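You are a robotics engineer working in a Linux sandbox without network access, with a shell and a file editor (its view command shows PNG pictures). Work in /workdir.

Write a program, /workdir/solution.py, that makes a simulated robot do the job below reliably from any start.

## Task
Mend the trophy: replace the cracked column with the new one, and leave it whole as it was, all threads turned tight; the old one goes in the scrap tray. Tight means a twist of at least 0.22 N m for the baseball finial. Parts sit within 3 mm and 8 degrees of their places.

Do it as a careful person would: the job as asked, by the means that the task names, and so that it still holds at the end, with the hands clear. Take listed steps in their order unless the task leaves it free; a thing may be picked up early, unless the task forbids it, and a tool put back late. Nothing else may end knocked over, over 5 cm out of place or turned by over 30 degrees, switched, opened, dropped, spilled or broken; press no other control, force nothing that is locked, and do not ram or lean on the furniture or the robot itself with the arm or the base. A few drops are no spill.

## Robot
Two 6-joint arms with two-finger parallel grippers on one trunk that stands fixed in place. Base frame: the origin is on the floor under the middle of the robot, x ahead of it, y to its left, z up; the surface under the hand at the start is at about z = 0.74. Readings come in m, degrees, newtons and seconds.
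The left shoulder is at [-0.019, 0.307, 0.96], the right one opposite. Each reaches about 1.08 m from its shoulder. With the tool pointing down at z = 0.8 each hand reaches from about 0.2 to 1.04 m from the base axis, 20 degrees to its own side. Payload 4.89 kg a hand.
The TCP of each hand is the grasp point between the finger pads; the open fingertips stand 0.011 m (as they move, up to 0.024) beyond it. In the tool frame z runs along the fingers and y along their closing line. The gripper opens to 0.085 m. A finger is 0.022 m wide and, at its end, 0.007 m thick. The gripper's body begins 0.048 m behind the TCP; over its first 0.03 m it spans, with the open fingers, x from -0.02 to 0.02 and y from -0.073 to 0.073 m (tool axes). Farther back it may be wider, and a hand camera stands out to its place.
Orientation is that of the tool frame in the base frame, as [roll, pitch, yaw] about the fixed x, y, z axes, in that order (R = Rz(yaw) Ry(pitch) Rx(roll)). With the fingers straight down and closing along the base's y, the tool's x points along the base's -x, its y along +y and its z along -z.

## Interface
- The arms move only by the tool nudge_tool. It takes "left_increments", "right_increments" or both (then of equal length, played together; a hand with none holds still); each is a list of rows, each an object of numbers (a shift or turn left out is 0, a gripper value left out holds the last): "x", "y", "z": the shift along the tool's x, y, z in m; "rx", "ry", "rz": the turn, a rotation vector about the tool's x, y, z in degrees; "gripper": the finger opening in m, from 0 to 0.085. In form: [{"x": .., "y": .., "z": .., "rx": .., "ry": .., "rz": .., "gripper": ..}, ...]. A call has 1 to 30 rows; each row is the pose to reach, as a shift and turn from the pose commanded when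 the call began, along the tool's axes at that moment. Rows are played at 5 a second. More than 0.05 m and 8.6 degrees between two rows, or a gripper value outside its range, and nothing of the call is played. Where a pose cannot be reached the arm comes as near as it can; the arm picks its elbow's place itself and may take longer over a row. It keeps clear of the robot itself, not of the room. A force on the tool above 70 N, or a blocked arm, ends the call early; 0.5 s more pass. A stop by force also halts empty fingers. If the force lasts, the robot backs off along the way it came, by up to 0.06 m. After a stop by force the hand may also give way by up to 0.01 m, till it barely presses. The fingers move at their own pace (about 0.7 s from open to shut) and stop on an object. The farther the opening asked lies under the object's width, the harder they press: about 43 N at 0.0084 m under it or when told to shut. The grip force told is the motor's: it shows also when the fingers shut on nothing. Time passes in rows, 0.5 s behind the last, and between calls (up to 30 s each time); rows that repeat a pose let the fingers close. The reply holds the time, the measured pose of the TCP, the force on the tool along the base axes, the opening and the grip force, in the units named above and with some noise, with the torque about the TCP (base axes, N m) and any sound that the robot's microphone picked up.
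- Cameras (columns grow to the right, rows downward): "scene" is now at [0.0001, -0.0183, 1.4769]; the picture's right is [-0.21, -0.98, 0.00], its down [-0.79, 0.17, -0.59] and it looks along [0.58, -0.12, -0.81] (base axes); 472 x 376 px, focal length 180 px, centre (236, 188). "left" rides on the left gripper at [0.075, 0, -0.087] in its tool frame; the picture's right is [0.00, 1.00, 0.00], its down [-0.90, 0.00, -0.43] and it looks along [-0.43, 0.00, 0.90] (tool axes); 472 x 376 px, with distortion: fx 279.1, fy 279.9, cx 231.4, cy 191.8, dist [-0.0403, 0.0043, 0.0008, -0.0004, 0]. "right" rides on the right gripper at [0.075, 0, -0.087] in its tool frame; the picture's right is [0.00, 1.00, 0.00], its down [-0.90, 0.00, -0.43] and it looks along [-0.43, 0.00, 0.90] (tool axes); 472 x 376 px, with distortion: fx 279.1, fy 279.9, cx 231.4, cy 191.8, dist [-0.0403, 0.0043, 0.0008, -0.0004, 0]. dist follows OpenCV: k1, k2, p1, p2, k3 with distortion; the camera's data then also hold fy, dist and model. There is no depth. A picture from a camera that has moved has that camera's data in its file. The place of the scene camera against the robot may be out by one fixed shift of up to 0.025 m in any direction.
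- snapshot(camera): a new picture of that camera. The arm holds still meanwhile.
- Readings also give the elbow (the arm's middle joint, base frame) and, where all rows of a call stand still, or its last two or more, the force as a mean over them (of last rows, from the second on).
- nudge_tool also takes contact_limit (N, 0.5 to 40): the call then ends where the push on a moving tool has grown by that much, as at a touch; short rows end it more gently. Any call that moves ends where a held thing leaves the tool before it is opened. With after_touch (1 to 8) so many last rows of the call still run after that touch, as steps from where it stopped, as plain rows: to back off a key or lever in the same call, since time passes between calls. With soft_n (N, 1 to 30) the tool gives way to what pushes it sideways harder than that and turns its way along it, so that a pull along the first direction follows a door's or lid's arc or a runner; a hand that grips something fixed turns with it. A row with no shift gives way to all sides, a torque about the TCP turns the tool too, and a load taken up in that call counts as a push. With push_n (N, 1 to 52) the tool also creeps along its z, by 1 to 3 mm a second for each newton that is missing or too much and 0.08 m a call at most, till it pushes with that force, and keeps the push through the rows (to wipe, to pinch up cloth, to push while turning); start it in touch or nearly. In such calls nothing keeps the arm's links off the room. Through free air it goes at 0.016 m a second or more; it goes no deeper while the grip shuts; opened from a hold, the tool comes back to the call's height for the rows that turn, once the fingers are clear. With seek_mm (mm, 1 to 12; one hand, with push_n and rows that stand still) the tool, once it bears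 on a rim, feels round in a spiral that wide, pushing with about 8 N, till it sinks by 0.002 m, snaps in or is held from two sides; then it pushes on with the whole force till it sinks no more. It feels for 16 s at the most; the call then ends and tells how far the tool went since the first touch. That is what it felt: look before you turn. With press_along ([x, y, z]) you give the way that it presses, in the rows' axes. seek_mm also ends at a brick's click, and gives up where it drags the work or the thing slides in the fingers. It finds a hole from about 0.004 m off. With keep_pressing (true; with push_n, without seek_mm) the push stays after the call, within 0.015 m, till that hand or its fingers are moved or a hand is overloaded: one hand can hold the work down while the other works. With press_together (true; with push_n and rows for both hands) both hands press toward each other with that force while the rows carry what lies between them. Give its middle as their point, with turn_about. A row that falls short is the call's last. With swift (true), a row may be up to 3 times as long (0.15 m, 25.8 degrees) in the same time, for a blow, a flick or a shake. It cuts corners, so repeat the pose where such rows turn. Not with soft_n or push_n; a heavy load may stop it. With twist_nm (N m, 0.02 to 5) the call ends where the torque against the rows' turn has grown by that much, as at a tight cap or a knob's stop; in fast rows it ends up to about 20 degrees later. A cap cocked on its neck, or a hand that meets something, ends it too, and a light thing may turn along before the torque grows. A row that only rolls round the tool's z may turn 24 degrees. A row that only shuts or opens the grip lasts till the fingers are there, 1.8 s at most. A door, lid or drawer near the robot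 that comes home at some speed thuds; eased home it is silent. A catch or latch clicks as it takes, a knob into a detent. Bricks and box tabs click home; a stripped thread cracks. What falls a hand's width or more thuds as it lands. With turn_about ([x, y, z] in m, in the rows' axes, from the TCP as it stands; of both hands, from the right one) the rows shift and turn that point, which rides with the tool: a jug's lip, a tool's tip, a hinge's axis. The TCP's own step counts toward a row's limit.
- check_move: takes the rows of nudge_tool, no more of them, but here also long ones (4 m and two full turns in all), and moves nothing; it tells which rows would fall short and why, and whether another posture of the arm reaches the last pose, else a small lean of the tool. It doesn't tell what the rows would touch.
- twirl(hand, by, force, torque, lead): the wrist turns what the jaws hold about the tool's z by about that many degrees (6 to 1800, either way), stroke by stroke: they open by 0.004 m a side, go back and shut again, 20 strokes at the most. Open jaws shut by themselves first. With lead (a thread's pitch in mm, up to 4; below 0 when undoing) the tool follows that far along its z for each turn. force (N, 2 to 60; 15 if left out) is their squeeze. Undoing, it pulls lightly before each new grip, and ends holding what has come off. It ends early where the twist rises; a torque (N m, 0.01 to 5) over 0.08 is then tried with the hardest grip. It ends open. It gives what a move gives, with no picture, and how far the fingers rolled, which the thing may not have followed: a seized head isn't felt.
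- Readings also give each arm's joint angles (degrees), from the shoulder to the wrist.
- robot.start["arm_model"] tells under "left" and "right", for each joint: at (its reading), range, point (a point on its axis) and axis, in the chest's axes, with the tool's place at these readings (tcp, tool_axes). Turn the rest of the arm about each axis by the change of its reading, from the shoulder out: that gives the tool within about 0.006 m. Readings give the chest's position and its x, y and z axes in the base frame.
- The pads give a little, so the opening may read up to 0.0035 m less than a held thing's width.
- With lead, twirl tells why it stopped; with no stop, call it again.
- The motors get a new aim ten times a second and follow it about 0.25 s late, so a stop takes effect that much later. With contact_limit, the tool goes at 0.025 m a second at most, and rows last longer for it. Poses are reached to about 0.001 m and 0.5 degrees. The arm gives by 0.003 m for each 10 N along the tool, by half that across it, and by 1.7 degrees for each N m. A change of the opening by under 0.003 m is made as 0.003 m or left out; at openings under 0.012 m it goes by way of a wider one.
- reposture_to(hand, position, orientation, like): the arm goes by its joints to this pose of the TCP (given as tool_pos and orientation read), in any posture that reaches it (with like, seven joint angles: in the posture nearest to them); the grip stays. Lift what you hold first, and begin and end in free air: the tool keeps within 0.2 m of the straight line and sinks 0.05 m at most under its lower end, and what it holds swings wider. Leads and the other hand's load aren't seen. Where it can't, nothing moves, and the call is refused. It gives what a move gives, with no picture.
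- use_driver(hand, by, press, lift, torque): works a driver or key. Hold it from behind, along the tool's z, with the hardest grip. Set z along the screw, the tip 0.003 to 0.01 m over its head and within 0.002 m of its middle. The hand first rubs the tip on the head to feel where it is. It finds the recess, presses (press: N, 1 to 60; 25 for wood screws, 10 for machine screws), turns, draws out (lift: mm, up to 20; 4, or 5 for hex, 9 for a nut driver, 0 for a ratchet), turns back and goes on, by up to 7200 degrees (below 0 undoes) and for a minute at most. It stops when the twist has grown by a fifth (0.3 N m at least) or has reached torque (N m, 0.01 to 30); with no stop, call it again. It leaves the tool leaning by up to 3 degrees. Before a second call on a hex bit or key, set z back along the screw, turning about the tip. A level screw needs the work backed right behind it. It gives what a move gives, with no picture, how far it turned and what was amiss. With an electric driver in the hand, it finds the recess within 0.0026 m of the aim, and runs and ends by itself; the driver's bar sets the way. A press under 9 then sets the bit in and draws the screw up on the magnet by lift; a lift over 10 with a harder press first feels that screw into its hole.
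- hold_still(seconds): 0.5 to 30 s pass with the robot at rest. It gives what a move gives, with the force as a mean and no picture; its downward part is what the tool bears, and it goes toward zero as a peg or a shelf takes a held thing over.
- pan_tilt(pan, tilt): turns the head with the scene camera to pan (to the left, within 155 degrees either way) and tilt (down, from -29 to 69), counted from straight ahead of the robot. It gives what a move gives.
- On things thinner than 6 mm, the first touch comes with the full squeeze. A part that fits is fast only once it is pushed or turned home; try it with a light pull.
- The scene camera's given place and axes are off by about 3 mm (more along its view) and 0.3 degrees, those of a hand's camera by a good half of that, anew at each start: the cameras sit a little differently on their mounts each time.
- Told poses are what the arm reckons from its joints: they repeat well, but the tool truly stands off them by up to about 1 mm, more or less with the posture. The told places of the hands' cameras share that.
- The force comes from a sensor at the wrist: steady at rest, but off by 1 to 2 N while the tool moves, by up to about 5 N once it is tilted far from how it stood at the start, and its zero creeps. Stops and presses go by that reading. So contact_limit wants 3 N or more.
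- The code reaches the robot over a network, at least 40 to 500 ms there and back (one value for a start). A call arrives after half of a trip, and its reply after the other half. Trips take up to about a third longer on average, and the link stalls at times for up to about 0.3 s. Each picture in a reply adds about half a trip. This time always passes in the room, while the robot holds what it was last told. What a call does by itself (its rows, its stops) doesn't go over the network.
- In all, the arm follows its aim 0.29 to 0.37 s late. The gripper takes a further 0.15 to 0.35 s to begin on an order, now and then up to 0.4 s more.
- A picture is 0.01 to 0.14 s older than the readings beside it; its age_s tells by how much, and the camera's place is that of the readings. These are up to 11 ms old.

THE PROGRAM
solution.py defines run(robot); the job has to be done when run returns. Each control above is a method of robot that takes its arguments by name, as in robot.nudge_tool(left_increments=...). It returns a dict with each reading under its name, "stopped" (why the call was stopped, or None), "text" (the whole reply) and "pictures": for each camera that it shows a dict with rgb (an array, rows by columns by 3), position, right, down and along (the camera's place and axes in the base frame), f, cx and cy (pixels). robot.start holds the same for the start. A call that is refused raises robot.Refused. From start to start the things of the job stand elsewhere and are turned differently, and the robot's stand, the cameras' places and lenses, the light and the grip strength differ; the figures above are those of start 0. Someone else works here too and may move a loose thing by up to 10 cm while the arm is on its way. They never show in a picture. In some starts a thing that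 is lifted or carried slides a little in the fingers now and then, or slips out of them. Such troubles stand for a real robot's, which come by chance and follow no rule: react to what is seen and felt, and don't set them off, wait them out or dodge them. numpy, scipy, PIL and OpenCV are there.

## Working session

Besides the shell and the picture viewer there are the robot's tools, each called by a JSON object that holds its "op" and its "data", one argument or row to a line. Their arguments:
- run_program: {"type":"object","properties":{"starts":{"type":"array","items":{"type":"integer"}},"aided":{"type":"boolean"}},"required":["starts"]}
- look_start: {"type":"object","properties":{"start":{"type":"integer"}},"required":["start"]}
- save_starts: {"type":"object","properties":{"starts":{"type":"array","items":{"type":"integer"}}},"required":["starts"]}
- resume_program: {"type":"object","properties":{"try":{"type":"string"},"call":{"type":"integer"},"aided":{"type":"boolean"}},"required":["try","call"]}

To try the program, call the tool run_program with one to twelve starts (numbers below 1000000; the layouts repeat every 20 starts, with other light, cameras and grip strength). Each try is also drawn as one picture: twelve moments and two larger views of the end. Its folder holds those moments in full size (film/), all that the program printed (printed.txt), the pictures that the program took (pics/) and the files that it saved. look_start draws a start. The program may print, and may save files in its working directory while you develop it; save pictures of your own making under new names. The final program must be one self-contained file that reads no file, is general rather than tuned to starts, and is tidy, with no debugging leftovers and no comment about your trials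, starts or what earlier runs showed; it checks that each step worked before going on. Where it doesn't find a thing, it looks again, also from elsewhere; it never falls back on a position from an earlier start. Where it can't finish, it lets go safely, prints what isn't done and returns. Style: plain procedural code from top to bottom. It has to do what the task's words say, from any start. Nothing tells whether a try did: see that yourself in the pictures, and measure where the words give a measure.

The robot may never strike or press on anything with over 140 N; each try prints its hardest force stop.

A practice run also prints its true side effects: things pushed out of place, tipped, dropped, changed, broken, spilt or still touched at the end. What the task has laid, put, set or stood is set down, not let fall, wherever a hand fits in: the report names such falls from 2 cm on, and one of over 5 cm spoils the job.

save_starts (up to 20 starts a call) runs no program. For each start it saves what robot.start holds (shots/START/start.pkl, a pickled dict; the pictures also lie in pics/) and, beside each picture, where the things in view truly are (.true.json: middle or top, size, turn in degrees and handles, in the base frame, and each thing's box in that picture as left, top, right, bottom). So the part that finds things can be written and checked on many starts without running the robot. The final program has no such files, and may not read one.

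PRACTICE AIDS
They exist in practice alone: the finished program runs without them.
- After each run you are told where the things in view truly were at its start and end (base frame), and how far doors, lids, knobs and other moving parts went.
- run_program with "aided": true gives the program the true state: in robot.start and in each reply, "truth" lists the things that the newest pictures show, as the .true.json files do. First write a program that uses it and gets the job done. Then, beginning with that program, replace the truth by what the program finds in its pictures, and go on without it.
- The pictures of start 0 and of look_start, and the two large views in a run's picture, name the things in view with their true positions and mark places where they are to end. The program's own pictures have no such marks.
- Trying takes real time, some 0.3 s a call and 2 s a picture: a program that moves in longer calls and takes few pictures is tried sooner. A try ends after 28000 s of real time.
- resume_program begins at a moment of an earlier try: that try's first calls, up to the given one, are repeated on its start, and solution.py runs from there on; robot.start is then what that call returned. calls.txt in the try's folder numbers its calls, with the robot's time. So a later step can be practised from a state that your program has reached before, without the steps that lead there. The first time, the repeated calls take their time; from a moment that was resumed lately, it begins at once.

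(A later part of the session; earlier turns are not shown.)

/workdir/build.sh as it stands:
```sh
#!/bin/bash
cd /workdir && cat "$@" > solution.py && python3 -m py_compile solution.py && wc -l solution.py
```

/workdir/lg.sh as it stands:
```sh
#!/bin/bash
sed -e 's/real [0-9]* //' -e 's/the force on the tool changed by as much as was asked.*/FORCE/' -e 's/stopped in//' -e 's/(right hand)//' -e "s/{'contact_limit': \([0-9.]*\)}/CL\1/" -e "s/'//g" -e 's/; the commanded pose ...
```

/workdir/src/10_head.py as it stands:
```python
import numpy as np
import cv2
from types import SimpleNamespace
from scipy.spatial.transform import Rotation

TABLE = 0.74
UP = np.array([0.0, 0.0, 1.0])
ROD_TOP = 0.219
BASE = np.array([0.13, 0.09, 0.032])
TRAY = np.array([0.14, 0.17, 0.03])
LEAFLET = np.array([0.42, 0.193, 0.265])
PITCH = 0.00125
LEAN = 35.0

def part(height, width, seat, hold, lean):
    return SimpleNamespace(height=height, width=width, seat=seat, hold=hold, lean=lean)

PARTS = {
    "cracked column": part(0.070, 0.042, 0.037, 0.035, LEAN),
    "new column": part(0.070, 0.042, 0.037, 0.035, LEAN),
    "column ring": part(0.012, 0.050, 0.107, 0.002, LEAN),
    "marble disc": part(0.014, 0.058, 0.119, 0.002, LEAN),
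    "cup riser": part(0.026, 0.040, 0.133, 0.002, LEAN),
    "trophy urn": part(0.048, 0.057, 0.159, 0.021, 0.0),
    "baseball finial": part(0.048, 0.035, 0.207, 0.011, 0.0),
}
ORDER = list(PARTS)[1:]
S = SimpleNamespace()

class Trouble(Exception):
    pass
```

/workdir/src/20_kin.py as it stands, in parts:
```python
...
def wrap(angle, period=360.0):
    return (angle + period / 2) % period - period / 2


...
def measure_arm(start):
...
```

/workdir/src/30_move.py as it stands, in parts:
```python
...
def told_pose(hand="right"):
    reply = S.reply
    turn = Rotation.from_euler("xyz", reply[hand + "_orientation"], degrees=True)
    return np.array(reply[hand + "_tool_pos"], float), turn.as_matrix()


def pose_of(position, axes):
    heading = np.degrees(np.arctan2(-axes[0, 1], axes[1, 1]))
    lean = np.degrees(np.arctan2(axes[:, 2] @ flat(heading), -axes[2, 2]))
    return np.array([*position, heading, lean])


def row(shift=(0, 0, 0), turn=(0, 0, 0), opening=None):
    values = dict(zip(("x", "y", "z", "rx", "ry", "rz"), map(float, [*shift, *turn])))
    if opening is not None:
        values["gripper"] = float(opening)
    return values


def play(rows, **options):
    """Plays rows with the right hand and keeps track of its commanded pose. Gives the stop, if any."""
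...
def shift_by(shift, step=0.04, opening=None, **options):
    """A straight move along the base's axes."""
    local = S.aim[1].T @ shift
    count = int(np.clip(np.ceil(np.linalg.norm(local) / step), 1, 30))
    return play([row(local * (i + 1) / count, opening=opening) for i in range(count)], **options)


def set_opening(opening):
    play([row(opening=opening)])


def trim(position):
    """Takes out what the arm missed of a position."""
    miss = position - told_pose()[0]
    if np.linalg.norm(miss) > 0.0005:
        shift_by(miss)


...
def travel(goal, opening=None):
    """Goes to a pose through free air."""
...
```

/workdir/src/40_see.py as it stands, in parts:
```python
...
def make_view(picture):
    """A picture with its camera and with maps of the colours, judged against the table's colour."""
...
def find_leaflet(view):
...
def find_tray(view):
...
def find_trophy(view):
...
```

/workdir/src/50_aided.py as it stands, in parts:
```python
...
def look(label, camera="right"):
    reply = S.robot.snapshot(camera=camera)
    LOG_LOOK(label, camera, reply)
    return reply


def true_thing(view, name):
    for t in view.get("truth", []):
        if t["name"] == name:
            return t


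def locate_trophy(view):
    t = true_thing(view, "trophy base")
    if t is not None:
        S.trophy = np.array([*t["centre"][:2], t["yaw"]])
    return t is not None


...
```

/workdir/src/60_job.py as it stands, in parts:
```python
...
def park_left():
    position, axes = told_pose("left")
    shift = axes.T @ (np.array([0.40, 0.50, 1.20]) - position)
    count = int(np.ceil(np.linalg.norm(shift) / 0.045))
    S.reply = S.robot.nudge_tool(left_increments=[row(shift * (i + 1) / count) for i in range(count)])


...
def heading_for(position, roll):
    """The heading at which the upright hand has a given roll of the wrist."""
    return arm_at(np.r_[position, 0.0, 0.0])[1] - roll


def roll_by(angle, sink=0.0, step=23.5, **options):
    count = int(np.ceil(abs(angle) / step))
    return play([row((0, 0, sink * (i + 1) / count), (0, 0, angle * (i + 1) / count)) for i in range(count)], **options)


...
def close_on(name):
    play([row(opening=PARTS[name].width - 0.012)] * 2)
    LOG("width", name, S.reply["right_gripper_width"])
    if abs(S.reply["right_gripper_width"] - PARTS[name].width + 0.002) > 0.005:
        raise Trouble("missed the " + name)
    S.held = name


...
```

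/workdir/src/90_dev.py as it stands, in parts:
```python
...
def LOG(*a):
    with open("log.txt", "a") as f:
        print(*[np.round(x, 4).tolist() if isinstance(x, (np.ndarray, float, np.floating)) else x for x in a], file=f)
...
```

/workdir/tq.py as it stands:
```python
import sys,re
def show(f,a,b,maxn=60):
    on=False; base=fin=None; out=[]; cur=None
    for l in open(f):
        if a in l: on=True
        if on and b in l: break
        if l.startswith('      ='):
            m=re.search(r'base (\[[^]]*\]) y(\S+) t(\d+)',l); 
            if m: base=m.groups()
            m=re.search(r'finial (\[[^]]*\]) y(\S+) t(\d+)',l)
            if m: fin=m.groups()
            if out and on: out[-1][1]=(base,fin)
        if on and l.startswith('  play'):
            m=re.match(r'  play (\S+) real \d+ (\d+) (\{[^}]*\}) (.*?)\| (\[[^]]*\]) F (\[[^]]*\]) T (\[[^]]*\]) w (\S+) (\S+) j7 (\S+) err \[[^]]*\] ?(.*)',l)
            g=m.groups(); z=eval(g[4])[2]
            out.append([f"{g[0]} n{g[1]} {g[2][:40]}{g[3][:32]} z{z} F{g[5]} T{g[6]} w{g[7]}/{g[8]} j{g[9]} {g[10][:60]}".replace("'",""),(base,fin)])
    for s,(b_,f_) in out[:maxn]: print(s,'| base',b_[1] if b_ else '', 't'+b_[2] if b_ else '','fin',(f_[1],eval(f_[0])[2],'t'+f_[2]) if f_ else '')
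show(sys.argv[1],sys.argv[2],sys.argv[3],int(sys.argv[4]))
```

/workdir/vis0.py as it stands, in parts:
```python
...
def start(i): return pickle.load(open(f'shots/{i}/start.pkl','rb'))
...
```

View /workdir/my/a.png

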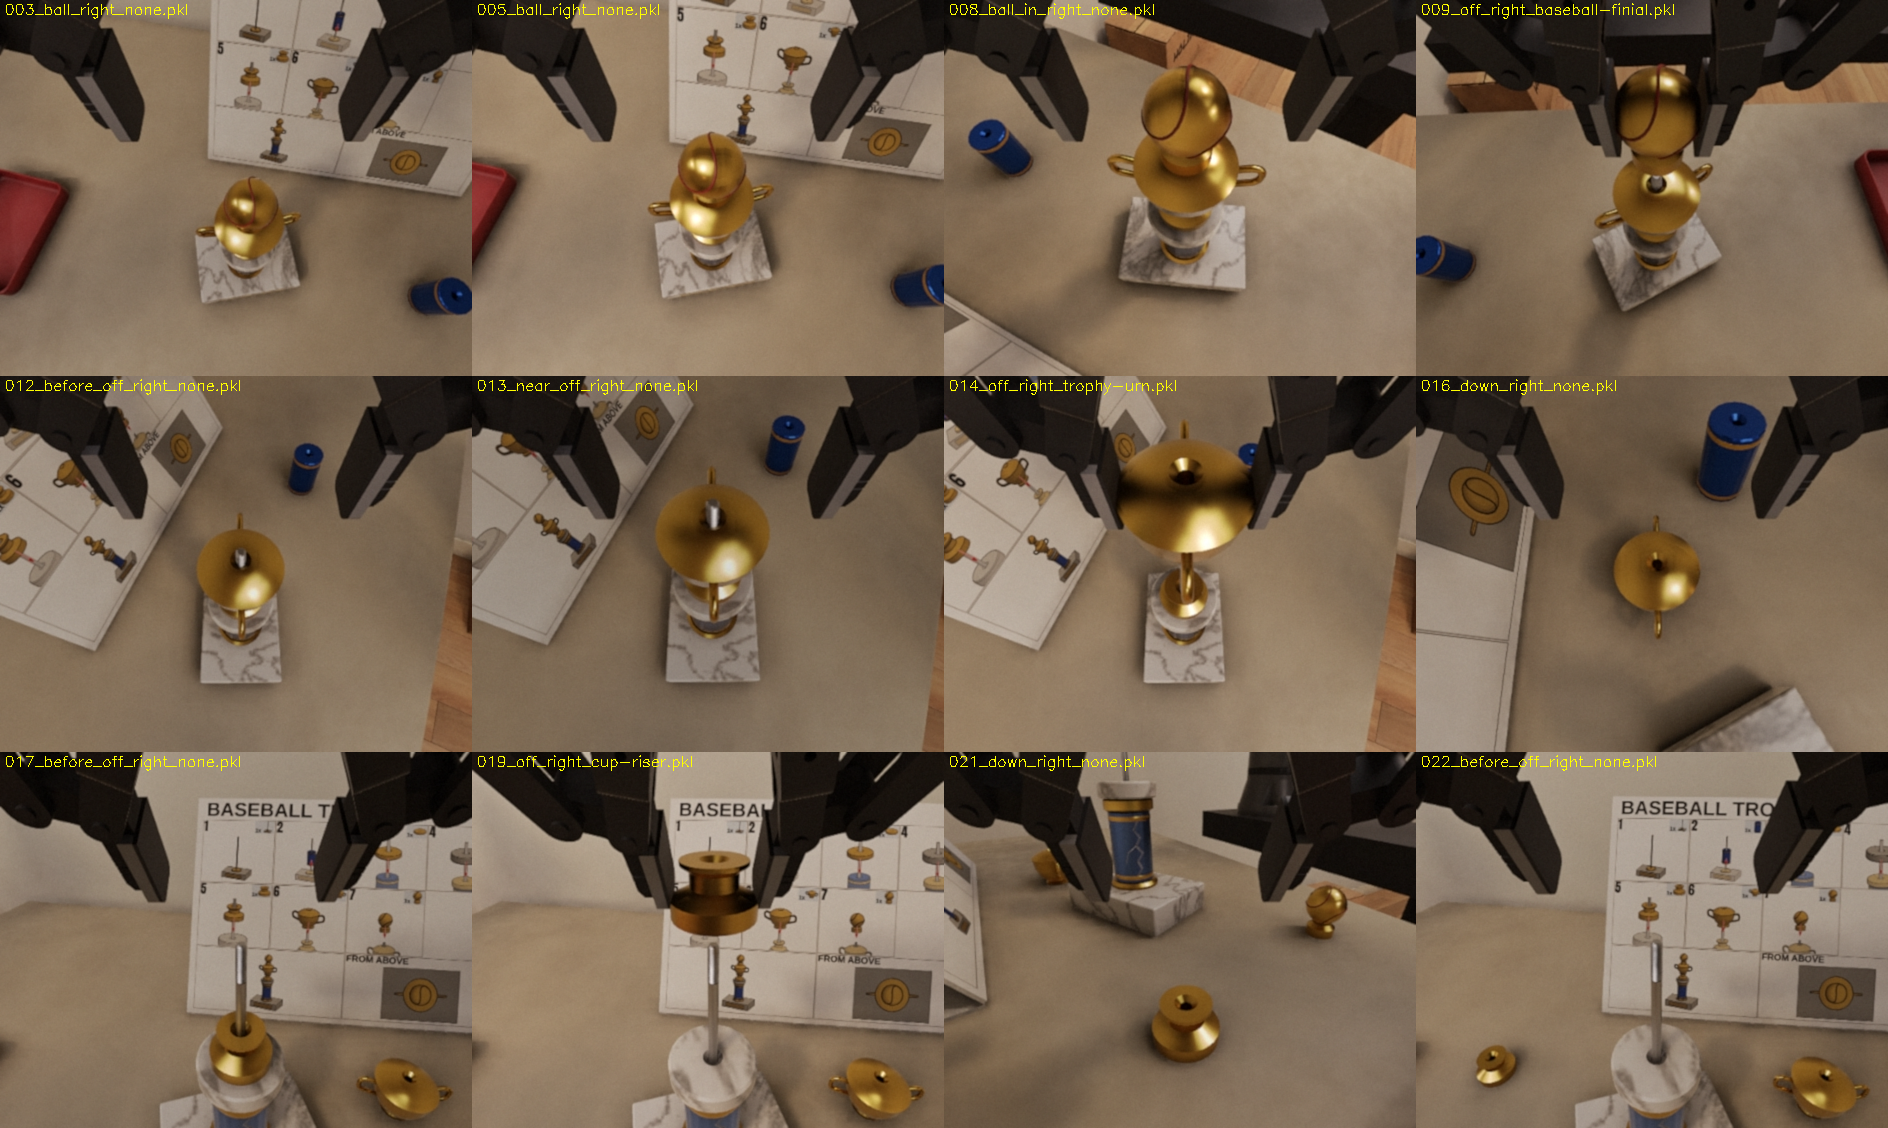

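```bash
cd /workdir; cat > src/70_exp.py <<'E'

def rel(other="trophy base"):
    a, b = true_thing(S.reply, "baseball finial"), true_thing(S.reply, other)
    return wrap(a["yaw"] - b["yaw"])

def regrip(z, roll=140, opening=0.05):
    play([row((0, 0, -0.0003 * S.reply["right_force"][2]))] * 1)
    set_opening(opening)
    S.aim = told_pose()
    shift_by(max(0.001, 0.982 - S.aim[0][2]) * UP)
    if abs(roll - S.reply["right_joint angles"][6]) > 3: roll_by(roll - S.reply["right_joint angles"][6])
    locate_trophy(S.reply)
    trim(np.r_[S.trophy[:2], z])

name = "baseball finial"
def plain():
    regrip(0.982); close_on(name); play([row((0, 0, 0.004))] * 2)
    for i in range(2): play([row(turn=(0, 0, -8))])

def t_touch():
    regrip(0.972, opening=0.042)
    shift_by(-0.012 * UP, 0.002, contact_limit=8)
    close_on(name); play([row((0, 0, 0.003))] * 2)
    for i in range(3): play([row(turn=(0, 0, -8))])

def t_press():
    regrip(0.972, opening=0.042)
    shift_by(-0.012 * UP, 0.002, contact_limit=8)
    play([row((0, 0, 0.004)), row((0, 0, 0.008)), row((0, 0, 0.011)), row((0, 0, 0.011))])
    close_on(name)
    for i in range(3): play([row(turn=(0, 0, -8))])

def t_urn():
    regrip(0.982, 0, 0.085)
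    locate_trophy(S.reply)
    turn = wrap(pose_of(*S.aim)[3] - true_thing(S.reply, "trophy urn")["yaw"], 180)
    roll_by(turn)
    shift_by((0.953 - told_pose()[0][2]) * UP, 0.005, contact_limit=10)
    play([row(opening=0.045)] * 2)
    play([row((0, 0, 0.005))] * 2)
    for i in range(2): play([row(turn=(0, 0, -8))])
    LOG("REL urn", rel(), rel("trophy urn"))
    for i in range(2): play([row(turn=(0, 0, 8))])
    set_opening(0.085)
    shift_by(0.03 * UP)
    plain()

def t_wiggle():
    regrip(0.982); close_on(name); play([row((0, 0, 0.005))] * 2)
    rows = [row((0.002 * np.cos(i * 2.1), 0.002 * np.sin(i * 2.1), 0), (0, 0, -2.0 * i)) for i in range(1, 13)]
    play(rows + [row(turn=(0, 0, -24))])

def run(robot):
    S.robot, S.reply = robot, robot.start
    S.arm, S.aim = measure_arm(robot.start), told_pose()
    S.leaflet = S.tray = S.trophy = S.free = S.held = None
    S.loose, S.stack = {}, ["cracked column"] + ORDER[1:]
    view = make_view(S.robot.start["pictures"]["scene"])
    S.leaflet, S.tray, S.trophy = find_leaflet(view), find_tray(view), find_trophy(view)
    k = int(robot.start["pictures"]["scene"]["rgb"].sum()) % 4
    park_left()
    locate_trophy(robot.start)
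    position = np.array([*S.trophy[:2], TABLE + 0.285])
    travel(np.r_[position, heading_for(position, 140), 0.0], 0.06)
    look("ball")
    shift_by((0.982 - told_pose()[0][2]) * UP, 0.02)
    tactics = [t_touch, t_press, t_urn, t_wiggle]
    for t in tactics[k:] + tactics[:k]:
        LOG("TRY", t.__name__)
        t()
        LOG("REL", t.__name__, rel(), rel("trophy urn"))
        if rel() > 10: break
    set_opening(0.06)
    shift_by(0.06 * UP); look("C")
E
./build.sh src/10_head.py src/20_kin.py src/30_move.py src/40_see.py src/50_aided.py src/60_job.py src/70_exp.py src/90_dev.py
```

```text
923 solution.py
```

{"op": "run_program", "data": {
  "starts": [7,27,47,67,87,107],
  "aided": true
}}

```text
start 7: the program ran to its end; ended at 37 s after 25 calls; force stops 0; side effects: none; picture: runs/010_start7/film.png
truly, at the start (base frame, m): trophy base middle [0.35, -0.32, 0.849], turned -56.0 degrees; new column middle [0.475, -0.258, 0.775], turned 43.0 degrees; column ring middle [0.35, -0.32, 0.853], turned -56.0 degrees; marble disc middle [0.35, -0.32, 0.866], turned -56.0 degrees; cup riser middle [0.35, -0.32, 0.886], turned -56.0 degrees; trophy urn middle [0.35, -0.32, 0.923], turned -56.0 degrees; baseball finial middle [0.35, -0.32, 0.971], turned -56.0 degrees; cracked column middle [0.35, -0.32, 0.812], turned -56.0 degrees; scrap top [0.41, 0.09, 0.744], turned -90.0 degrees; scrap tray middle [0.41, 0.09, 0.755], turned -90.0 degrees
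truly, at the end (base frame, m): trophy base middle [0.348, -0.322, 0.849], turned -52.0 degrees; new column middle [0.475, -0.258, 0.775], turned 43.0 degrees; column ring middle [0.348, -0.322, 0.853], turned -52.0 degrees; marble disc middle [0.348, -0.322, 0.866], turned -52.0 degrees; cup riser middle [0.348, -0.322, 0.886], turned -52.0 degrees; trophy urn middle [0.348, -0.322, 0.923], turned -52.0 degrees; baseball finial middle [0.348, -0.322, 0.971], turned -28.0 degrees; cracked column middle [0.348, -0.322, 0.812], turned -52.0 degrees; scrap top [0.41, 0.09, 0.744], turned -90.0 degrees

start 27: the program ran to its end; ended at 40 s after 25 calls; force stops 0; side effects: none; picture: runs/010_start27/film.png
truly, at the start (base frame, m): trophy base middle [0.348, -0.324, 0.849], turned -52.0 degrees; new column middle [0.475, -0.258, 0.775], turned 43.0 degrees; column ring middle [0.348, -0.324, 0.853], turned -52.0 degrees; marble disc middle [0.348, -0.324, 0.866], turned -52.0 degrees; cup riser middle [0.348, -0.324, 0.886], turned -52.0 degrees; trophy urn middle [0.348, -0.324, 0.923], turned -52.0 degrees; baseball finial middle [0.348, -0.324, 0.971], turned -52.0 degrees; cracked column middle [0.348, -0.324, 0.812], turned -52.0 degrees; scrap top [0.41, 0.09, 0.744], turned -90.0 degrees; scrap tray middle [0.41, 0.09, 0.755], turned -90.0 degrees
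truly, at the end (base frame, m): trophy base middle [0.349, -0.325, 0.849], turned -50.0 degrees; new column middle [0.475, -0.258, 0.775], turned 43.0 degrees; column ring middle [0.349, -0.325, 0.853], turned -49.0 degrees; marble disc middle [0.349, -0.325, 0.866], turned -49.0 degrees; cup riser middle [0.348, -0.325, 0.886], turned -49.0 degrees; trophy urn middle [0.348, -0.325, 0.923], turned -49.0 degrees; baseball finial middle [0.349, -0.325, 0.971], turned -25.0 degrees; cracked column middle [0.349, -0.325, 0.812], turned -49.0 degrees; scrap top [0.41, 0.09, 0.744], turned -90.0 degrees

start 47: the program ran to its end; ended at 67 s after 50 calls; force stops 0; side effects: none; picture: runs/010_start47/film.png
truly, at the start (base frame, m): trophy base middle [0.35, -0.321, 0.849], turned -55.0 degrees; new column middle [0.475, -0.258, 0.775], turned 43.0 degrees; column ring middle [0.35, -0.321, 0.853], turned -55.0 degrees; marble disc middle [0.35, -0.321, 0.866], turned -55.0 degrees; cup riser middle [0.35, -0.321, 0.886], turned -55.0 degrees; trophy urn middle [0.349, -0.321, 0.923], turned -55.0 degrees; baseball finial middle [0.35, -0.321, 0.971], turned -55.0 degrees; cracked column middle [0.35, -0.321, 0.812], turned -55.0 degrees; scrap top [0.41, 0.09, 0.744], turned -90.0 degrees
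truly, at the end (base frame, m): trophy base middle [0.35, -0.32, 0.849], turned -65.0 degrees; new column middle [0.475, -0.258, 0.775], turned 43.0 degrees; column ring middle [0.35, -0.32, 0.853], turned -61.0 degrees; marble disc middle [0.35, -0.32, 0.866], turned -61.0 degrees; cup riser middle [0.35, -0.32, 0.886], turned -61.0 degrees; trophy urn middle [0.35, -0.32, 0.923], turned -61.0 degrees; baseball finial middle [0.35, -0.32, 0.971], turned -41.0 degrees; cracked column middle [0.35, -0.32, 0.812], turned -62.0 degrees; scrap top [0.41, 0.09, 0.744], turned -90.0 degrees

start 67: the program crashed; ended at 20 s after 11 calls; force stops 0; side effects: bt cup is still touched; picture: runs/010_start67/film.png
truly, at the start (base frame, m): trophy base middle [0.35, -0.32, 0.849], turned -55.0 degrees; new column middle [0.475, -0.258, 0.775], turned 43.0 degrees; column ring middle [0.35, -0.32, 0.853], turned -55.0 degrees; marble disc middle [0.349, -0.32, 0.866], turned -55.0 degrees; cup riser middle [0.349, -0.32, 0.886], turned -55.0 degrees; trophy urn middle [0.349, -0.32, 0.923], turned -55.0 degrees; baseball finial middle [0.35, -0.32, 0.971], turned -55.0 degrees; cracked column middle [0.35, -0.32, 0.812], turned -55.0 degrees; scrap top [0.41, 0.09, 0.744], turned -90.0 degrees; scrap tray middle [0.41, 0.09, 0.755], turned -90.0 degrees
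truly, at the end (base frame, m): trophy base middle [0.35, -0.32, 0.849], turned -55.0 degrees; new column middle [0.475, -0.258, 0.775], turned 43.0 degrees; column ring middle [0.35, -0.32, 0.853], turned -55.0 degrees; marble disc middle [0.35, -0.32, 0.866], turned -55.0 degrees; cup riser middle [0.35, -0.32, 0.886], turned -55.0 degrees; trophy urn middle [0.35, -0.32, 0.923], turned -55.0 degrees; baseball finial middle [0.35, -0.32, 0.971], turned -55.0 degrees; cracked column middle [0.35, -0.32, 0.812], turned -55.0 degrees; scrap top [0.41, 0.09, 0.744], turned -90.0 degrees; trophy leaflet middle [0.768, -0.274, 0.873], turned -89.0 degrees
Traceback (most recent call last):
  File "solution.py", line 886, in run
    t()
    ~^^
  File "solution.py", line 846, in t_press
    close_on(name)
    ~~~~~~~~^^^^^^
  File "solution.py", line 574, in close_on
    raise Trouble("missed the " + name)
<run_path>.Trouble: missed the baseball finial

start 87: the program ran to its end; ended at 66 s after 50 calls; force stops 0; side effects: none; picture: runs/010_start87/film.png
truly, at the start (base frame, m): trophy base middle [0.35, -0.32, 0.849], turned -55.0 degrees; new column middle [0.475, -0.258, 0.775], turned 43.0 degrees; column ring middle [0.35, -0.32, 0.853], turned -55.0 degrees; marble disc middle [0.35, -0.32, 0.866], turned -55.0 degrees; cup riser middle [0.349, -0.32, 0.886], turned -55.0 degrees; trophy urn middle [0.349, -0.32, 0.923], turned -55.0 degrees; baseball finial middle [0.35, -0.32, 0.971], turned -55.0 degrees; cracked column middle [0.35, -0.32, 0.812], turned -55.0 degrees; scrap top [0.41, 0.09, 0.744], turned -90.0 degrees
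truly, at the end (base frame, m): trophy base middle [0.35, -0.319, 0.849], turned -65.0 degrees; new column middle [0.475, -0.258, 0.775], turned 43.0 degrees; column ring middle [0.35, -0.319, 0.853], turned -62.0 degrees; marble disc middle [0.349, -0.319, 0.866], turned -62.0 degrees; cup riser middle [0.349, -0.319, 0.886], turned -62.0 degrees; trophy urn middle [0.349, -0.319, 0.923], turned -62.0 degrees; baseball finial middle [0.35, -0.319, 0.971], turned -41.0 degrees; cracked column middle [0.35, -0.319, 0.812], turned -63.0 degrees; scrap top [0.41, 0.09, 0.744], turned -90.0 degrees

start 107: the program ran to its end; ended at 26 s after 17 calls; force stops 0; side effects: none; picture: runs/010_start107/film.png
truly, at the start (base frame, m): trophy base middle [0.349, -0.322, 0.849], turned -54.0 degrees; new column middle [0.475, -0.258, 0.775], turned 43.0 degrees; column ring middle [0.349, -0.322, 0.853], turned -54.0 degrees; marble disc middle [0.349, -0.322, 0.866], turned -54.0 degrees; cup riser middle [0.349, -0.322, 0.886], turned -54.0 degrees; trophy urn middle [0.349, -0.322, 0.923], turned -54.0 degrees; baseball finial middle [0.349, -0.322, 0.971], turned -54.0 degrees; cracked column middle [0.349, -0.322, 0.812], turned -54.0 degrees; scrap top [0.41, 0.09, 0.744], turned -90.0 degrees
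truly, at the end (base frame, m): trophy base middle [0.349, -0.322, 0.849], turned -54.0 degrees; new column middle [0.475, -0.258, 0.775], turned 43.0 degrees; column ring middle [0.349, -0.322, 0.853], turned -53.0 degrees; marble disc middle [0.349, -0.322, 0.866], turned -53.0 degrees; cup riser middle [0.349, -0.322, 0.886], turned -53.0 degrees; trophy urn middle [0.349, -0.322, 0.923], turned -53.0 degrees; baseball finial middle [0.349, -0.322, 0.971], turned -33.0 degrees; cracked column middle [0.349, -0.322, 0.812], turned -54.0 degrees; scrap top [0.41, 0.09, 0.744], turned -90.0 degrees
```

```bash
cd /workdir; for s in 7 27 47 67 87 107; do echo "== $s: $(grep -E 'REL|TRY' runs/010_start$s/log.txt | tr '\n' ';')"; done; python3 tq.py runs/010_start107/log.txt "TRY" "LOOK 008" 30 | cut -c1-200;  python3 tq.py runs/010_start67/log.txt "TRY" "LOOK 008" 30 | cut -c1-200; python3 tq.py runs/010_start47/log.txt "TRY" "LOOK 008" 50 | cut -c1-200
```

```text
== 7: TRY t_wiggle;REL t_wiggle 1.0 1.0;TRY t_touch;REL t_touch 24.0 24.0;
== 27: TRY t_wiggle;REL t_wiggle 1.0 1.0;TRY t_touch;REL t_touch 25.0 24.0;
== 47: TRY t_urn;REL urn 1.0 0.0;REL t_urn 1.0 1.0;TRY t_wiggle;REL t_wiggle 1.0 1.0;TRY t_touch;REL t_touch 24.0 20.0;
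== 67: TRY t_press;
== 87: TRY t_urn;REL urn 0.0 0.0;REL t_urn 1.0 1.0;TRY t_wiggle;REL t_wiggle 1.0 1.0;TRY t_touch;REL t_touch 24.0 21.0;
== 107: TRY t_press;REL t_press 21.0 20.0;
10.2 n1 {z: -0.0001}  z0.982 F[0.3, -0.1, 0.3] T[0.02, 0.05, 0.01] w0.0605/0.1 j140.0  | base -54.0 t0 fin ('-54.0', 0.971, 't0')
11.7 n1 {gripper: 0.042}  z0.982 F[0.18, -0.27, 0.13] T[0.06, 0.0, 0.02] w0.0424/0.1 j140.0  | base -54.0 t0 fin ('-54.0', 0.971, 't0')
12.6 n1 {z: -0.001}  z0.9831 F[0.2, -0.4, 0.2] T[0.06, 0.02, 0.01] w0.0424/0.1 j140.0  | base -54.0 t0 fin ('-54.0', 0.971, 't0')
13.6 n1 {x: -0.0009, y: 0.0004, z: 0.0111}  z0.972 F[0.3, -0.2, -0.2] T[0.03, 0.04, 0.01] w0.0424/0.1 j139.8  | base -54.0 t0 fin ('-54.0', 0.971, 't0')
15.9 n7 {x: 0.0, y: 0.0, z: 0.012}{contact_limit: 8}  z0.964 F[0.3, -0.2, 1.8] T[0.09, 0.01, 0.01] w0.0424/0.2 j139.7 STOP stopped in row 7 (right hand): the force on the tool ch | base -54.0 t0 fin (
18.0 n4 {z: 0.011}  z0.9635 F[-4.5, -1.0, 30.2] T[0.25, 0.28, 0.03] w0.042/29.2 j139.5  | base -54.0 t0 fin ('-54.0', 0.971, 't0')
19.5 n2 {gripper: 0.023}  z0.965 F[-3.78, 0.73, 28.07] T[0.11, 0.14, -0.05] w0.0372/32.4 j140.0  | base -54.0 t0 fin ('-54.0', 0.971, 't0')
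20.4 n1 {rz: -8.0}  z0.9666 F[-4.1, 2.2, 35.4] T[0.04, 0.15, -0.36] w0.0345/31.9 j132.7  | base -54.0 t0 fin ('-49.0', 0.971, 't0')
21.4 n1 {rz: -8.0}  z0.9666 F[-7.6, 2.0, 36.1] T[0.38, 0.01, -0.28] w0.0345/32.1 j124.3  | base -54.0 t0 fin ('-41.0', 0.971, 't0')
22.3 n1 {rz: -8.0}  z0.9665 F[-7.5, 2.6, 36.7] T[0.16, 0.08, -0.19] w0.0345/32.1 j116.1  | base -54.0 t0 fin ('-33.0', 0.971, 't0')
24.6 n1 {gripper: 0.06}  z0.9665 F[0.16, -0.07, -0.2] T[0.01, -0.01, 0.0] w0.0601/0.0 j116.2  | base -54.0 t0 fin ('-33.0', 0.971, 't0')
25.7 n2 {x: -0.0001, y: -0.0002, z: -0.06}  z1.0124 F[0.5, -0.1, -0.7] T[0.01, 0.06, -0.01] w0.0601/0.2 j116.0  | base -54.0 t0 fin ('-33.0', 0.971, 't0')
10.9 n1 {z: 0.0001}  z0.9824 F[0.2, -0.1, -0.3] T[0.02, 0.05, 0.02] w0.0603/0.1 j140.0  | base -55.0 t0 fin ('-55.0', 0.971, 't0')
12.4 n1 {gripper: 0.042}  z0.9824 F[0.24, -0.08, -0.36] T[0.03, 0.06, 0.02] w0.0423/0.0 j140.0  | base -55.0 t0 fin ('-55.0', 0.971, 't0')
13.5 n1 {z: -0.001}  z0.9833 F[0.2, -0.5, -0.6] T[0.07, 0.04, 0.01] w0.0423/0.0 j140.0  | base -55.0 t0 fin ('-55.0', 0.971, 't0')
14.6 n1 {x: -0.0002, z: 0.0113}  z0.9713 F[0.9, 0.0, -0.1] T[-0.01, 0.12, 0.05] w0.0423/0.1 j140.0  | base -55.0 t0 fin ('-55.0', 0.971, 't0')
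16.6 n6 {x: 0.0, y: 0.0, z: 0.012}{contact_limit: 8}  z0.9628 F[-1.2, 0.0, 7.2] T[-0.01, 0.08, 0.03] w0.0432/1.5 j140.0  | base -55.0 t0 fin ('-55.0', 0.971, 't0')
18.3 n4 {z: 0.011}  z0.9618 F[-3.7, 1.0, 33.8] T[0.15, 0.24, 0.06] w0.0444/19.2 j139.6  | base -55.0 t0 fin ('-55.0', 0.971, 't0')
20.0 n2 {gripper: 0.023}  z0.962 F[-4.3, 1.69, 34.07] T[0.14, 0.19, 0.01] w0.0441/34.7 j139.9  | base -55.0 t0 fin ('-55.0', 0.971, 't0')
10.3 n1 {z: -0.0001}  z0.9826 F[1.0, -0.7, 0.4] T[0.12, 0.14, 0.02] w0.0604/0.0 j140.2  | base -55.0 t0 fin ('-55.0', 0.971, 't0')
11.8 n1 {gripper: 0.085}  z0.9826 F[0.9, -0.81, 0.4] T[0.15, 0.13, 0.03] w0.0852/0.1 j140.2  | base -55.0 t0 fin ('-55.0', 0.971, 't0')
12.7 n1 {z: -0.001}  z0.9837 F[1.2, -0.6, -0.3] T[0.11, 0.15, 0.02] w0.0852/0.1 j140.2  | base -55.0 t0 fin ('-55.0', 0.971, 't0')
14.6 n6 {rz: -140.2}  z0.9837 F[1.3, 0.3, -0.1] T[-0.05, 0.18, 0.01] w0.0852/0.0 j-0.4  | base -55.0 t0 fin ('-55.0', 0.971, 't0')
15.5 n1 {x: 0.0001, y: -0.0006, z: 0.0017}  z0.9817 F[0.7, 0.1, -0.2] T[-0.02, 0.09, 0.04] w0.0852/0.1 j-0.4  | base -55.0 t0 fin ('-55.0', 0.971, 't0')
16.8 n3 {rz: 48.0999}  z0.9817 F[0.5, -0.2, 0.6] T[0.03, 0.03, 0.03] w0.0852/0.0 j48.0  | base -55.0 t0 fin ('-55.0', 0.971, 't0')
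18.7 n6 {x: -0.0001, y: 0.0, z: 0.0287}{contact_limit: 10}  z0.9529 F[0.4, -0.1, 0.1] T[0.01, 0.06, 0.0] w0.0852/0.0 j47.8  | base -55.0 t0 fin ('-55.0', 0.971, 't0')
20.8 n2 {gripper: 0.045}  z0.9531 F[0.1, -0.43, 0.37] T[0.02, 0.1, 0.0] w0.0568/41.1 j47.8  | base -55.0 t0 fin ('-55.0', 0.971, 't0')
21.9 n2 {z: 0.005}  z0.9531 F[-2.8, -0.6, 13.9] T[0.04, 0.19, 0.0] w0.0568/41.9 j47.7  | base -55.0 t0 fin ('-55.0', 0.971, 't0')
22.8 n1 {rz: -8.0}  z0.9515 F[-2.9, 0.3, 9.6] T[0.01, -0.01, -0.49] w0.0564/40.5 j40.5  | base -55.0 t0 fin ('-54.0', 0.971, 't0')
23.7 n1 {rz: -8.0}  z0.9506 F[-2.5, 0.0, 7.4] T[0.0, 0.02, -0.17] w0.0547/34.1 j32.0  | base -55.0 t0 fin ('-54.0', 0.971, 't0')
24.6 n1 {rz: 8.0}  z0.9504 F[-0.9, 0.5, 7.6] T[0.02, 0.13, 0.49] w0.0547/35.0 j38.8  | base -60.0 t0 fin ('-60.0', 0.971, 't0')
25.5 n1 {rz: 8.0}  z0.9501 F[2.0, -0.6, 4.7] T[-0.03, 0.18, 0.57] w0.0553/34.7 j46.9  | base -68.0 t0 fin ('-68.0', 0.971, 't0')
27.3 n1 {gripper: 0.085}  z0.9501 F[0.55, -0.11, -0.05] T[0.03, 0.06, 0.02] w0.0852/0.0 j46.9  | base -68.0 t0 fin ('-68.0', 0.971, 't0')
28.2 n1 {x: 0.0001, y: -0.0001, z: -0.03}  z0.9781 F[0.6, 0.1, -0.2] T[-0.04, 0.08, -0.02] w0.0852/0.1 j47.9  | base -68.0 t0 fin ('-68.0', 0.971, 't0')
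29.1 n1 {z: 0.0001}  z0.9779 F[0.6, 0.4, -0.1] T[-0.07, 0.08, -0.01] w0.0852/0.1 j47.9  | base -68.0 t0 fin ('-68.0', 0.971, 't0')
30.6 n1 {gripper: 0.05}  z0.9779 F[0.63, 0.22, -0.01] T[-0.06, 0.08, -0.01] w0.0503/0.0 j47.9  | base -68.0 t0 fin ('-68.0', 0.971, 't0')
31.5 n1 {z: -0.0041}  z0.9822 F[1.0, 0.9, 0.3] T[-0.12, 0.15, 0.02] w0.0503/0.0 j47.9  | base -68.0 t0 fin ('-68.0', 0.971, 't0')
33.0 n4 {rz: 92.1}  z0.9822 F[1.0, 0.1, 0.2] T[-0.02, 0.11, -0.01] w0.0503/0.1 j140.0  | base -68.0 t0 fin ('-68.0', 0.971, 't0')
33.9 n1 {x: 0.0008, y: -0.0009, z: 0.0002}  z0.9822 F[0.2, 0.0, -0.2] T[-0.01, 0.02, -0.01] w0.0503/0.1 j140.0  | base -68.0 t0 fin ('-68.0', 0.971, 't0')
35.6 n2 {gripper: 0.023}  z0.9822 F[-0.4, 1.28, -0.51] T[0.02, 0.0, -0.03] w0.034/38.9 j140.1  | base -68.0 t0 fin ('-68.0', 0.971, 't0')
36.8 n2 {z: 0.004}  z0.9822 F[-0.8, 2.7, 9.5] T[0.22, 0.14, -0.16] w0.034/38.8 j140.0  | base -68.0 t0 fin ('-68.0', 0.971, 't0')
37.7 n1 {rz: -8.0}  z0.9815 F[-0.6, 2.8, 9.8] T[0.26, 0.18, -0.54] w0.034/38.8 j133.1  | base -68.0 t0 fin ('-67.0', 0.971, 't0')
38.6 n1 {rz: -8.0}  z0.981 F[-0.5, -0.2, 7.0] T[0.29, 0.34, -0.38] w0.0343/39.1 j124.7  | base -68.0 t0 fin ('-67.0', 0.971, 't0')
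39.5 n1 {z: -0.0021}  z0.981 F[0.2, -0.3, 2.8] T[0.3, 0.35, -0.26] w0.0343/38.8 j124.5  | base -68.0 t0 fin ('-67.0', 0.971, 't0')
41.4 n1 {gripper: 0.05}  z0.981 F[1.14, -0.09, -0.73] T[0.01, 0.15, 0.01] w0.0503/0.0 j124.3  | base -68.0 t0 fin ('-67.0', 0.971, 't0')
42.3 n1 {y: -0.0, z: -0.001}  z0.9811 F[0.7, -0.1, 0.0] T[0.0, 0.09, 0.0] w0.0503/0.1 j124.4  | base -68.0 t0 fin ('-67.0', 0.971, 't0')
43.2 n1 {rz: 15.6}  z0.9809 F[0.9, -0.3, -0.4] T[0.02, 0.12, 0.01] w0.0503/0.0 j139.7  | base -68.0 t0 fin ('-67.0', 0.971, 't0')
44.1 n1 {x: 0.0004, y: -0.0002, z: -0.0011  z0.9819 F[1.2, -0.5, -0.2] T[0.04, 0.19, 0.0] w0.0503/0.0 j139.8  | base -68.0 t0 fin ('-67.0', 0.971, 't0')
45.9 n2 {gripper: 0.023}  z0.982 F[1.34, -0.72, 0.12] T[-0.13, 0.08, 0.37] w0.034/37.6 j139.7  | base -68.0 t0 fin ('-67.0', 0.971, 't0')
47.0 n2 {z: 0.005}  z0.9819 F[-2.0, -1.3, 13.2] T[0.03, 0.27, -0.05] w0.034/37.6 j139.6  | base -68.0 t0 fin ('-67.0', 0.971, 't0')
50.3 n13 {rz: -24.0}  z0.9799 F[0.8, 2.6, 7.9] T[0.04, 0.43, -0.21] w0.034/36.9 j116.4  | base -65.0 t0 fin ('-64.0', 0.971, 't0')
51.2 n1 {z: -0.0024}  z0.9799 F[2.5, 3.2, 2.3] T[-0.11, 0.26, -0.12] w0.034/36.6 j116.3  | base -65.0 t0 fin ('-64.0', 0.971, 't0')
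52.9 n1 {gripper: 0.042}  z0.9799 F[1.44, 0.31, 0.15] T[-0.08, 0.19, -0.01] w0.0423/0.0 j116.3  | base -65.0 t0 fin ('-64.0', 0.971, 't0')
53.8 n1 {y: -0.0, z: -0.0021}  z0.9814 F[0.5, 0.2, -0.3] T[-0.04, 0.07, -0.01] w0.0423/0.1 j115.6  | base -65.0 t0 fin ('-64.0', 0.971, 't0')
54.9 n2 {rz: 24.4}  z0.9816 F[1.3, 0.3, 0.1] T[-0.06, 0.16, -0.04] w0.0423/0.0 j140.3  | base -65.0 t0 fin ('-64.0', 0.971, 't0')
55.8 n1 {x: -0.0002, y: 0.0, z: 0.0096}  z0.9725 F[0.6, -1.1, -0.3] T[0.17, 0.09, -0.01] w0.0423/0.2 j140.1  | base -65.0 t0 fin ('-64.0', 0.971, 't0')
57.7 n6 {x: -0.0, y: 0.0001, z: 0.012}{contact_limit: 8}  z0.9626 F[-0.8, -0.4, 5.4] T[0.08, 0.11, 0.03] w0.0428/1.1 j140.1  | base -65.0 t0 fin ('-64.0', 0.971, 't0')
59.8 n2 {gripper: 0.023}  z0.9659 F[-1.85, 1.64, 13.33] T[0.0, 0.09, 0.07] w0.034/35.1 j140.2  | base -65.0 t0 fin ('-64.0', 0.971, 't0')
60.9 n2 {z: 0.003}  z0.9659 F[-3.7, 2.6, 23.9] T[0.01, 0.16, 0.08] w0.034/34.6 j140.2  | base -65.0 t0 fin ('-64.0', 0.971, 't0')
61.8 n1 {rz: -8.0}  z0.966 F[-4.6, 1.6, 23.5] T[0.26, 0.12, -0.19] w0.034/34.2 j132.4  | base -65.0 t0 fin ('-56.0', 0.971, 't0')
62.7 n1 {rz: -8.0}  z0.966 F[-3.2, 3.7, 24.0] T[-0.05, 0.22, -0.16] w0.034/34.0 j124.9  | base -65.0 t0 fin ('-49.0', 0.971, 't0')
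63.6 n1 {rz: -8.0}  z0.966 F[-3.7, 3.9, 24.3] T[-0.05, 0.11, -0.25] w0.034/34.1 j116.8  | base -65.0 t0 fin ('-41.0', 0.971, 't0')
65.4 n1 {gripper: 0.06}  z0.9659 F[0.57, 0.51, 0.55] T[-0.09, 0.09, 0.0] w0.0604/0.1 j116.7  | base -65.0 t0 fin ('-41.0', 0.971, 't0')
66.5 n2 {x: 0.0002, y: -0.0003, z: -0.06}  z1.017 F[0.9, -0.7, -1.0] T[0.08, 0.11, 0.02] w0.0604/0.1 j116.5  | base -65.0 t0 fin ('-41.0', 0.971, 't0')
```

```bash
cd /workdir; for s in 1 2 5 9 10 11; do echo "== $s"; n=$(grep -n "held thing left" runs/007_start$s/log.txt | head -1 | cut -d: -f1); sed -n "$((n-5)),$((n+6))p" runs/007_start$s/log.txt | ./lg.sh 330; done; grep -h -A3 "side eff" runs/007_start1/printed.txt | head
```

```text
== 1
      = disc [0.313, -0.101, 0.981] y-121.0 t0
LOOK 024_off_right_marble-disc
      = disc [0.313, -0.101, 0.982] y-121.0 t0
grip marble disc [10.0, 0.4, 23.3] tilt 0
route 23 -23
  play 194.6 23 {x: -0.0916, y: -0.0137, z: 0.294, rx: -57.3418, ry: 0.0446, rz: -82.0031}  | [0.5509, -0.1148, 1.0499, 100.0721, 35.0006] F [-1.0, 1.0, 1.3] T [-0.18, -0.14, -0.07] w 0.046 0.0 j7 -97.6 err [0.0, 0.0, 0.0] STOP  row 17 : the held thing left the tool
      | heard: thud
LOOK 025_before_down_right_marble-disc
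LOOK 026_lost_scene_marble-disc
LOOK 027_lost_left_marble-disc
TROUBLE lost the marble disc
== 2
LOOK 058_up_right_marble-disc
      = disc [0.55, -0.391, 0.797] y-36.0 t0
grip marble disc [9.1, -0.5, 23.6] tilt 0
put_on marble disc 30.0 0.1189
route 19 -19
  play 347.2 19 {x: -0.0245, y: 0.3446, z: -0.222, rx: -23.0253, ry: 0.0041, rz: -32.6949}  | [0.528, -0.2586, 1.0596, 4.6426, 35.0001] F [0.1, 1.9, 0.2] T [-0.24, -0.01, -0.11] w 0.0444 0.1 j7 -1.5 err [0.0, 0.0, 0.0] STOP  row 11 : the held thing left the tool
      | heard: thud
      = disc [0.529, -0.326, 0.747] y-36.0 t0
LOOK 059_over_high_right_marble-disc
== 5
  play 179.7 21 {x: -0.0584, y: 0.0001, z: -0.0836} CL8 | [0.5956, -0.2107, 1.0027, 10.0574, 35.0001] F [-3.2, 0.7, -2.8] T [-0.04, -0.56, -0.09] w 0.0381 36.7 j7 -2.4 err [0.2, 0.6, -0.6] 
      = riser [0.603, -0.21, 0.988] y-110.0 t0
LOOK 019_off_right_cup-riser
grip cup riser [9.8, -0.6, 26.9] tilt 0
route 18 -18
  play 184.2 18 {x: 0.2679, y: 0.2738, z: 0.0577, rx: -17.1364, ry: -0.0306, rz: -24.5474}  | [0.3629, 0.0253, 0.8637, 40.0431, 34.7001] F [-2.7, 0.4, -2.3] T [0.06, -0.42, -0.13] w 0.0279 0.0 j7 1.5 err [0.0, 0.0, 0.0] STOP  row 17 : the held thing left the tool
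      | heard: thud
      = new column [0.468, -0.11, 0.775] y117.0 t0; riser [0.402, -0.127, 0.756] y-89.0 t10
LOOK 020_before_down_right_cup-riser
      = riser [0.399, -0.124, 0.753] y-104.0 t0
LOOK 021_lost_scene_cup-riser
== 9
  play 113.7 5 {x: 0.0, z: -0.025} CL6 | [0.5182, -0.1053, 1.0174, -174.4997, -0.1] F [-0.2, -0.4, -1.3] T [0.05, -0.01, 0.0] w 0.0335 30.8 j7 -165.0 err [0.2, -0.4, -0.5] 
      = finial [0.519, -0.105, 1.007] y37.0 t0
LOOK 009_off_right_baseball-finial
grip baseball finial [0.8, -0.1, 34.4] tilt 0
route 29 -29
  play 119.5 29 {x: -0.1397, y: -0.0895, z: 0.2084, rx: -0.1906, ry: -0.0007, rz: 145.5357}  | [0.3709, -0.0293, 0.9698, 40.1, -0.1] F [-0.4, -0.2, 0.4] T [0.02, -0.05, 0.01] w 0.0229 0.1 j7 -4.2 err [0.0, 0.0, 0.0] STOP  row 26 : the held thing left the tool
      | heard: thud, thud
      = finial [0.231, -0.127, 0.045] y100.0 t9
LOOK 010_before_down_right_baseball-finial
      = finial [0.24, -0.092, 0.127] y127.0 t73
LOOK 011_lost_scene_baseball-finial
== 10
  play 178.7 21 {x: -0.0586, z: -0.0835} CL8 | [0.5375, -0.1317, 1.0024, 20.015, 35.1003] F [0.4, -1.1, -0.8] T [0.19, 0.02, 0.17] w 0.04 28.8 j7 -3.1 err [0.5, -0.3, -0.1] 
      = riser [0.545, -0.129, 0.988] y-112.0 t0
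LOOK 019_off_right_cup-riser
grip cup riser [9.2, -0.1, 27.0] tilt 0
route 15 -15
  play 182.5 15 {x: 0.1013, y: 0.2055, z: 0.1734, rx: -0.023, ry: -0.0602, rz: -0.0327}  | [0.4831, 0.067, 0.8321, 20.015, 35.1003] F [-0.1, -0.5, 0.6] T [0.11, 0.08, 0.12] w 0.028 0.0 j7 18.0 err [0.0, 0.0, 0.0] STOP  row 15 : the held thing left the tool
      | heard: thud
      = riser [0.543, 0.002, 0.757] y82.0 t105
LOOK 020_before_down_right_cup-riser
      = riser [0.543, 0.001, 0.757] y82.0 t105
LOOK 021_lost_scene_cup-riser
== 11
      = column ring [0.37, -0.509, 0.795] y-177.0 t0
LOOK 049_up_right_column-ring
grip column ring [10.1, -0.1, 25.7] tilt 0
put_on column ring 110.0 0.1128
route 18 -18
  play 316.9 18 {x: -0.3642, y: 0.0931, z: 0.0156, rx: -22.919, ry: 0.0461, rz: -32.762}  | [0.3734, -0.4234, 1.0617, 81.1572, 34.9001] F [-0.4, 0.7, 0.2] T [-0.12, -0.07, -0.03] w 0.0377 0.1 j7 -136.8 err [0.0, 0.0, 0.0] STOP  row 10 : the held thing left the tool
      | heard: thud
      = column ring [0.371, -0.497, 0.748] y-176.0 t0
LOOK 050_over_high_right_column-ring
      = column ring [0.371, -0.497, 0.747] y-176.0 t0
```

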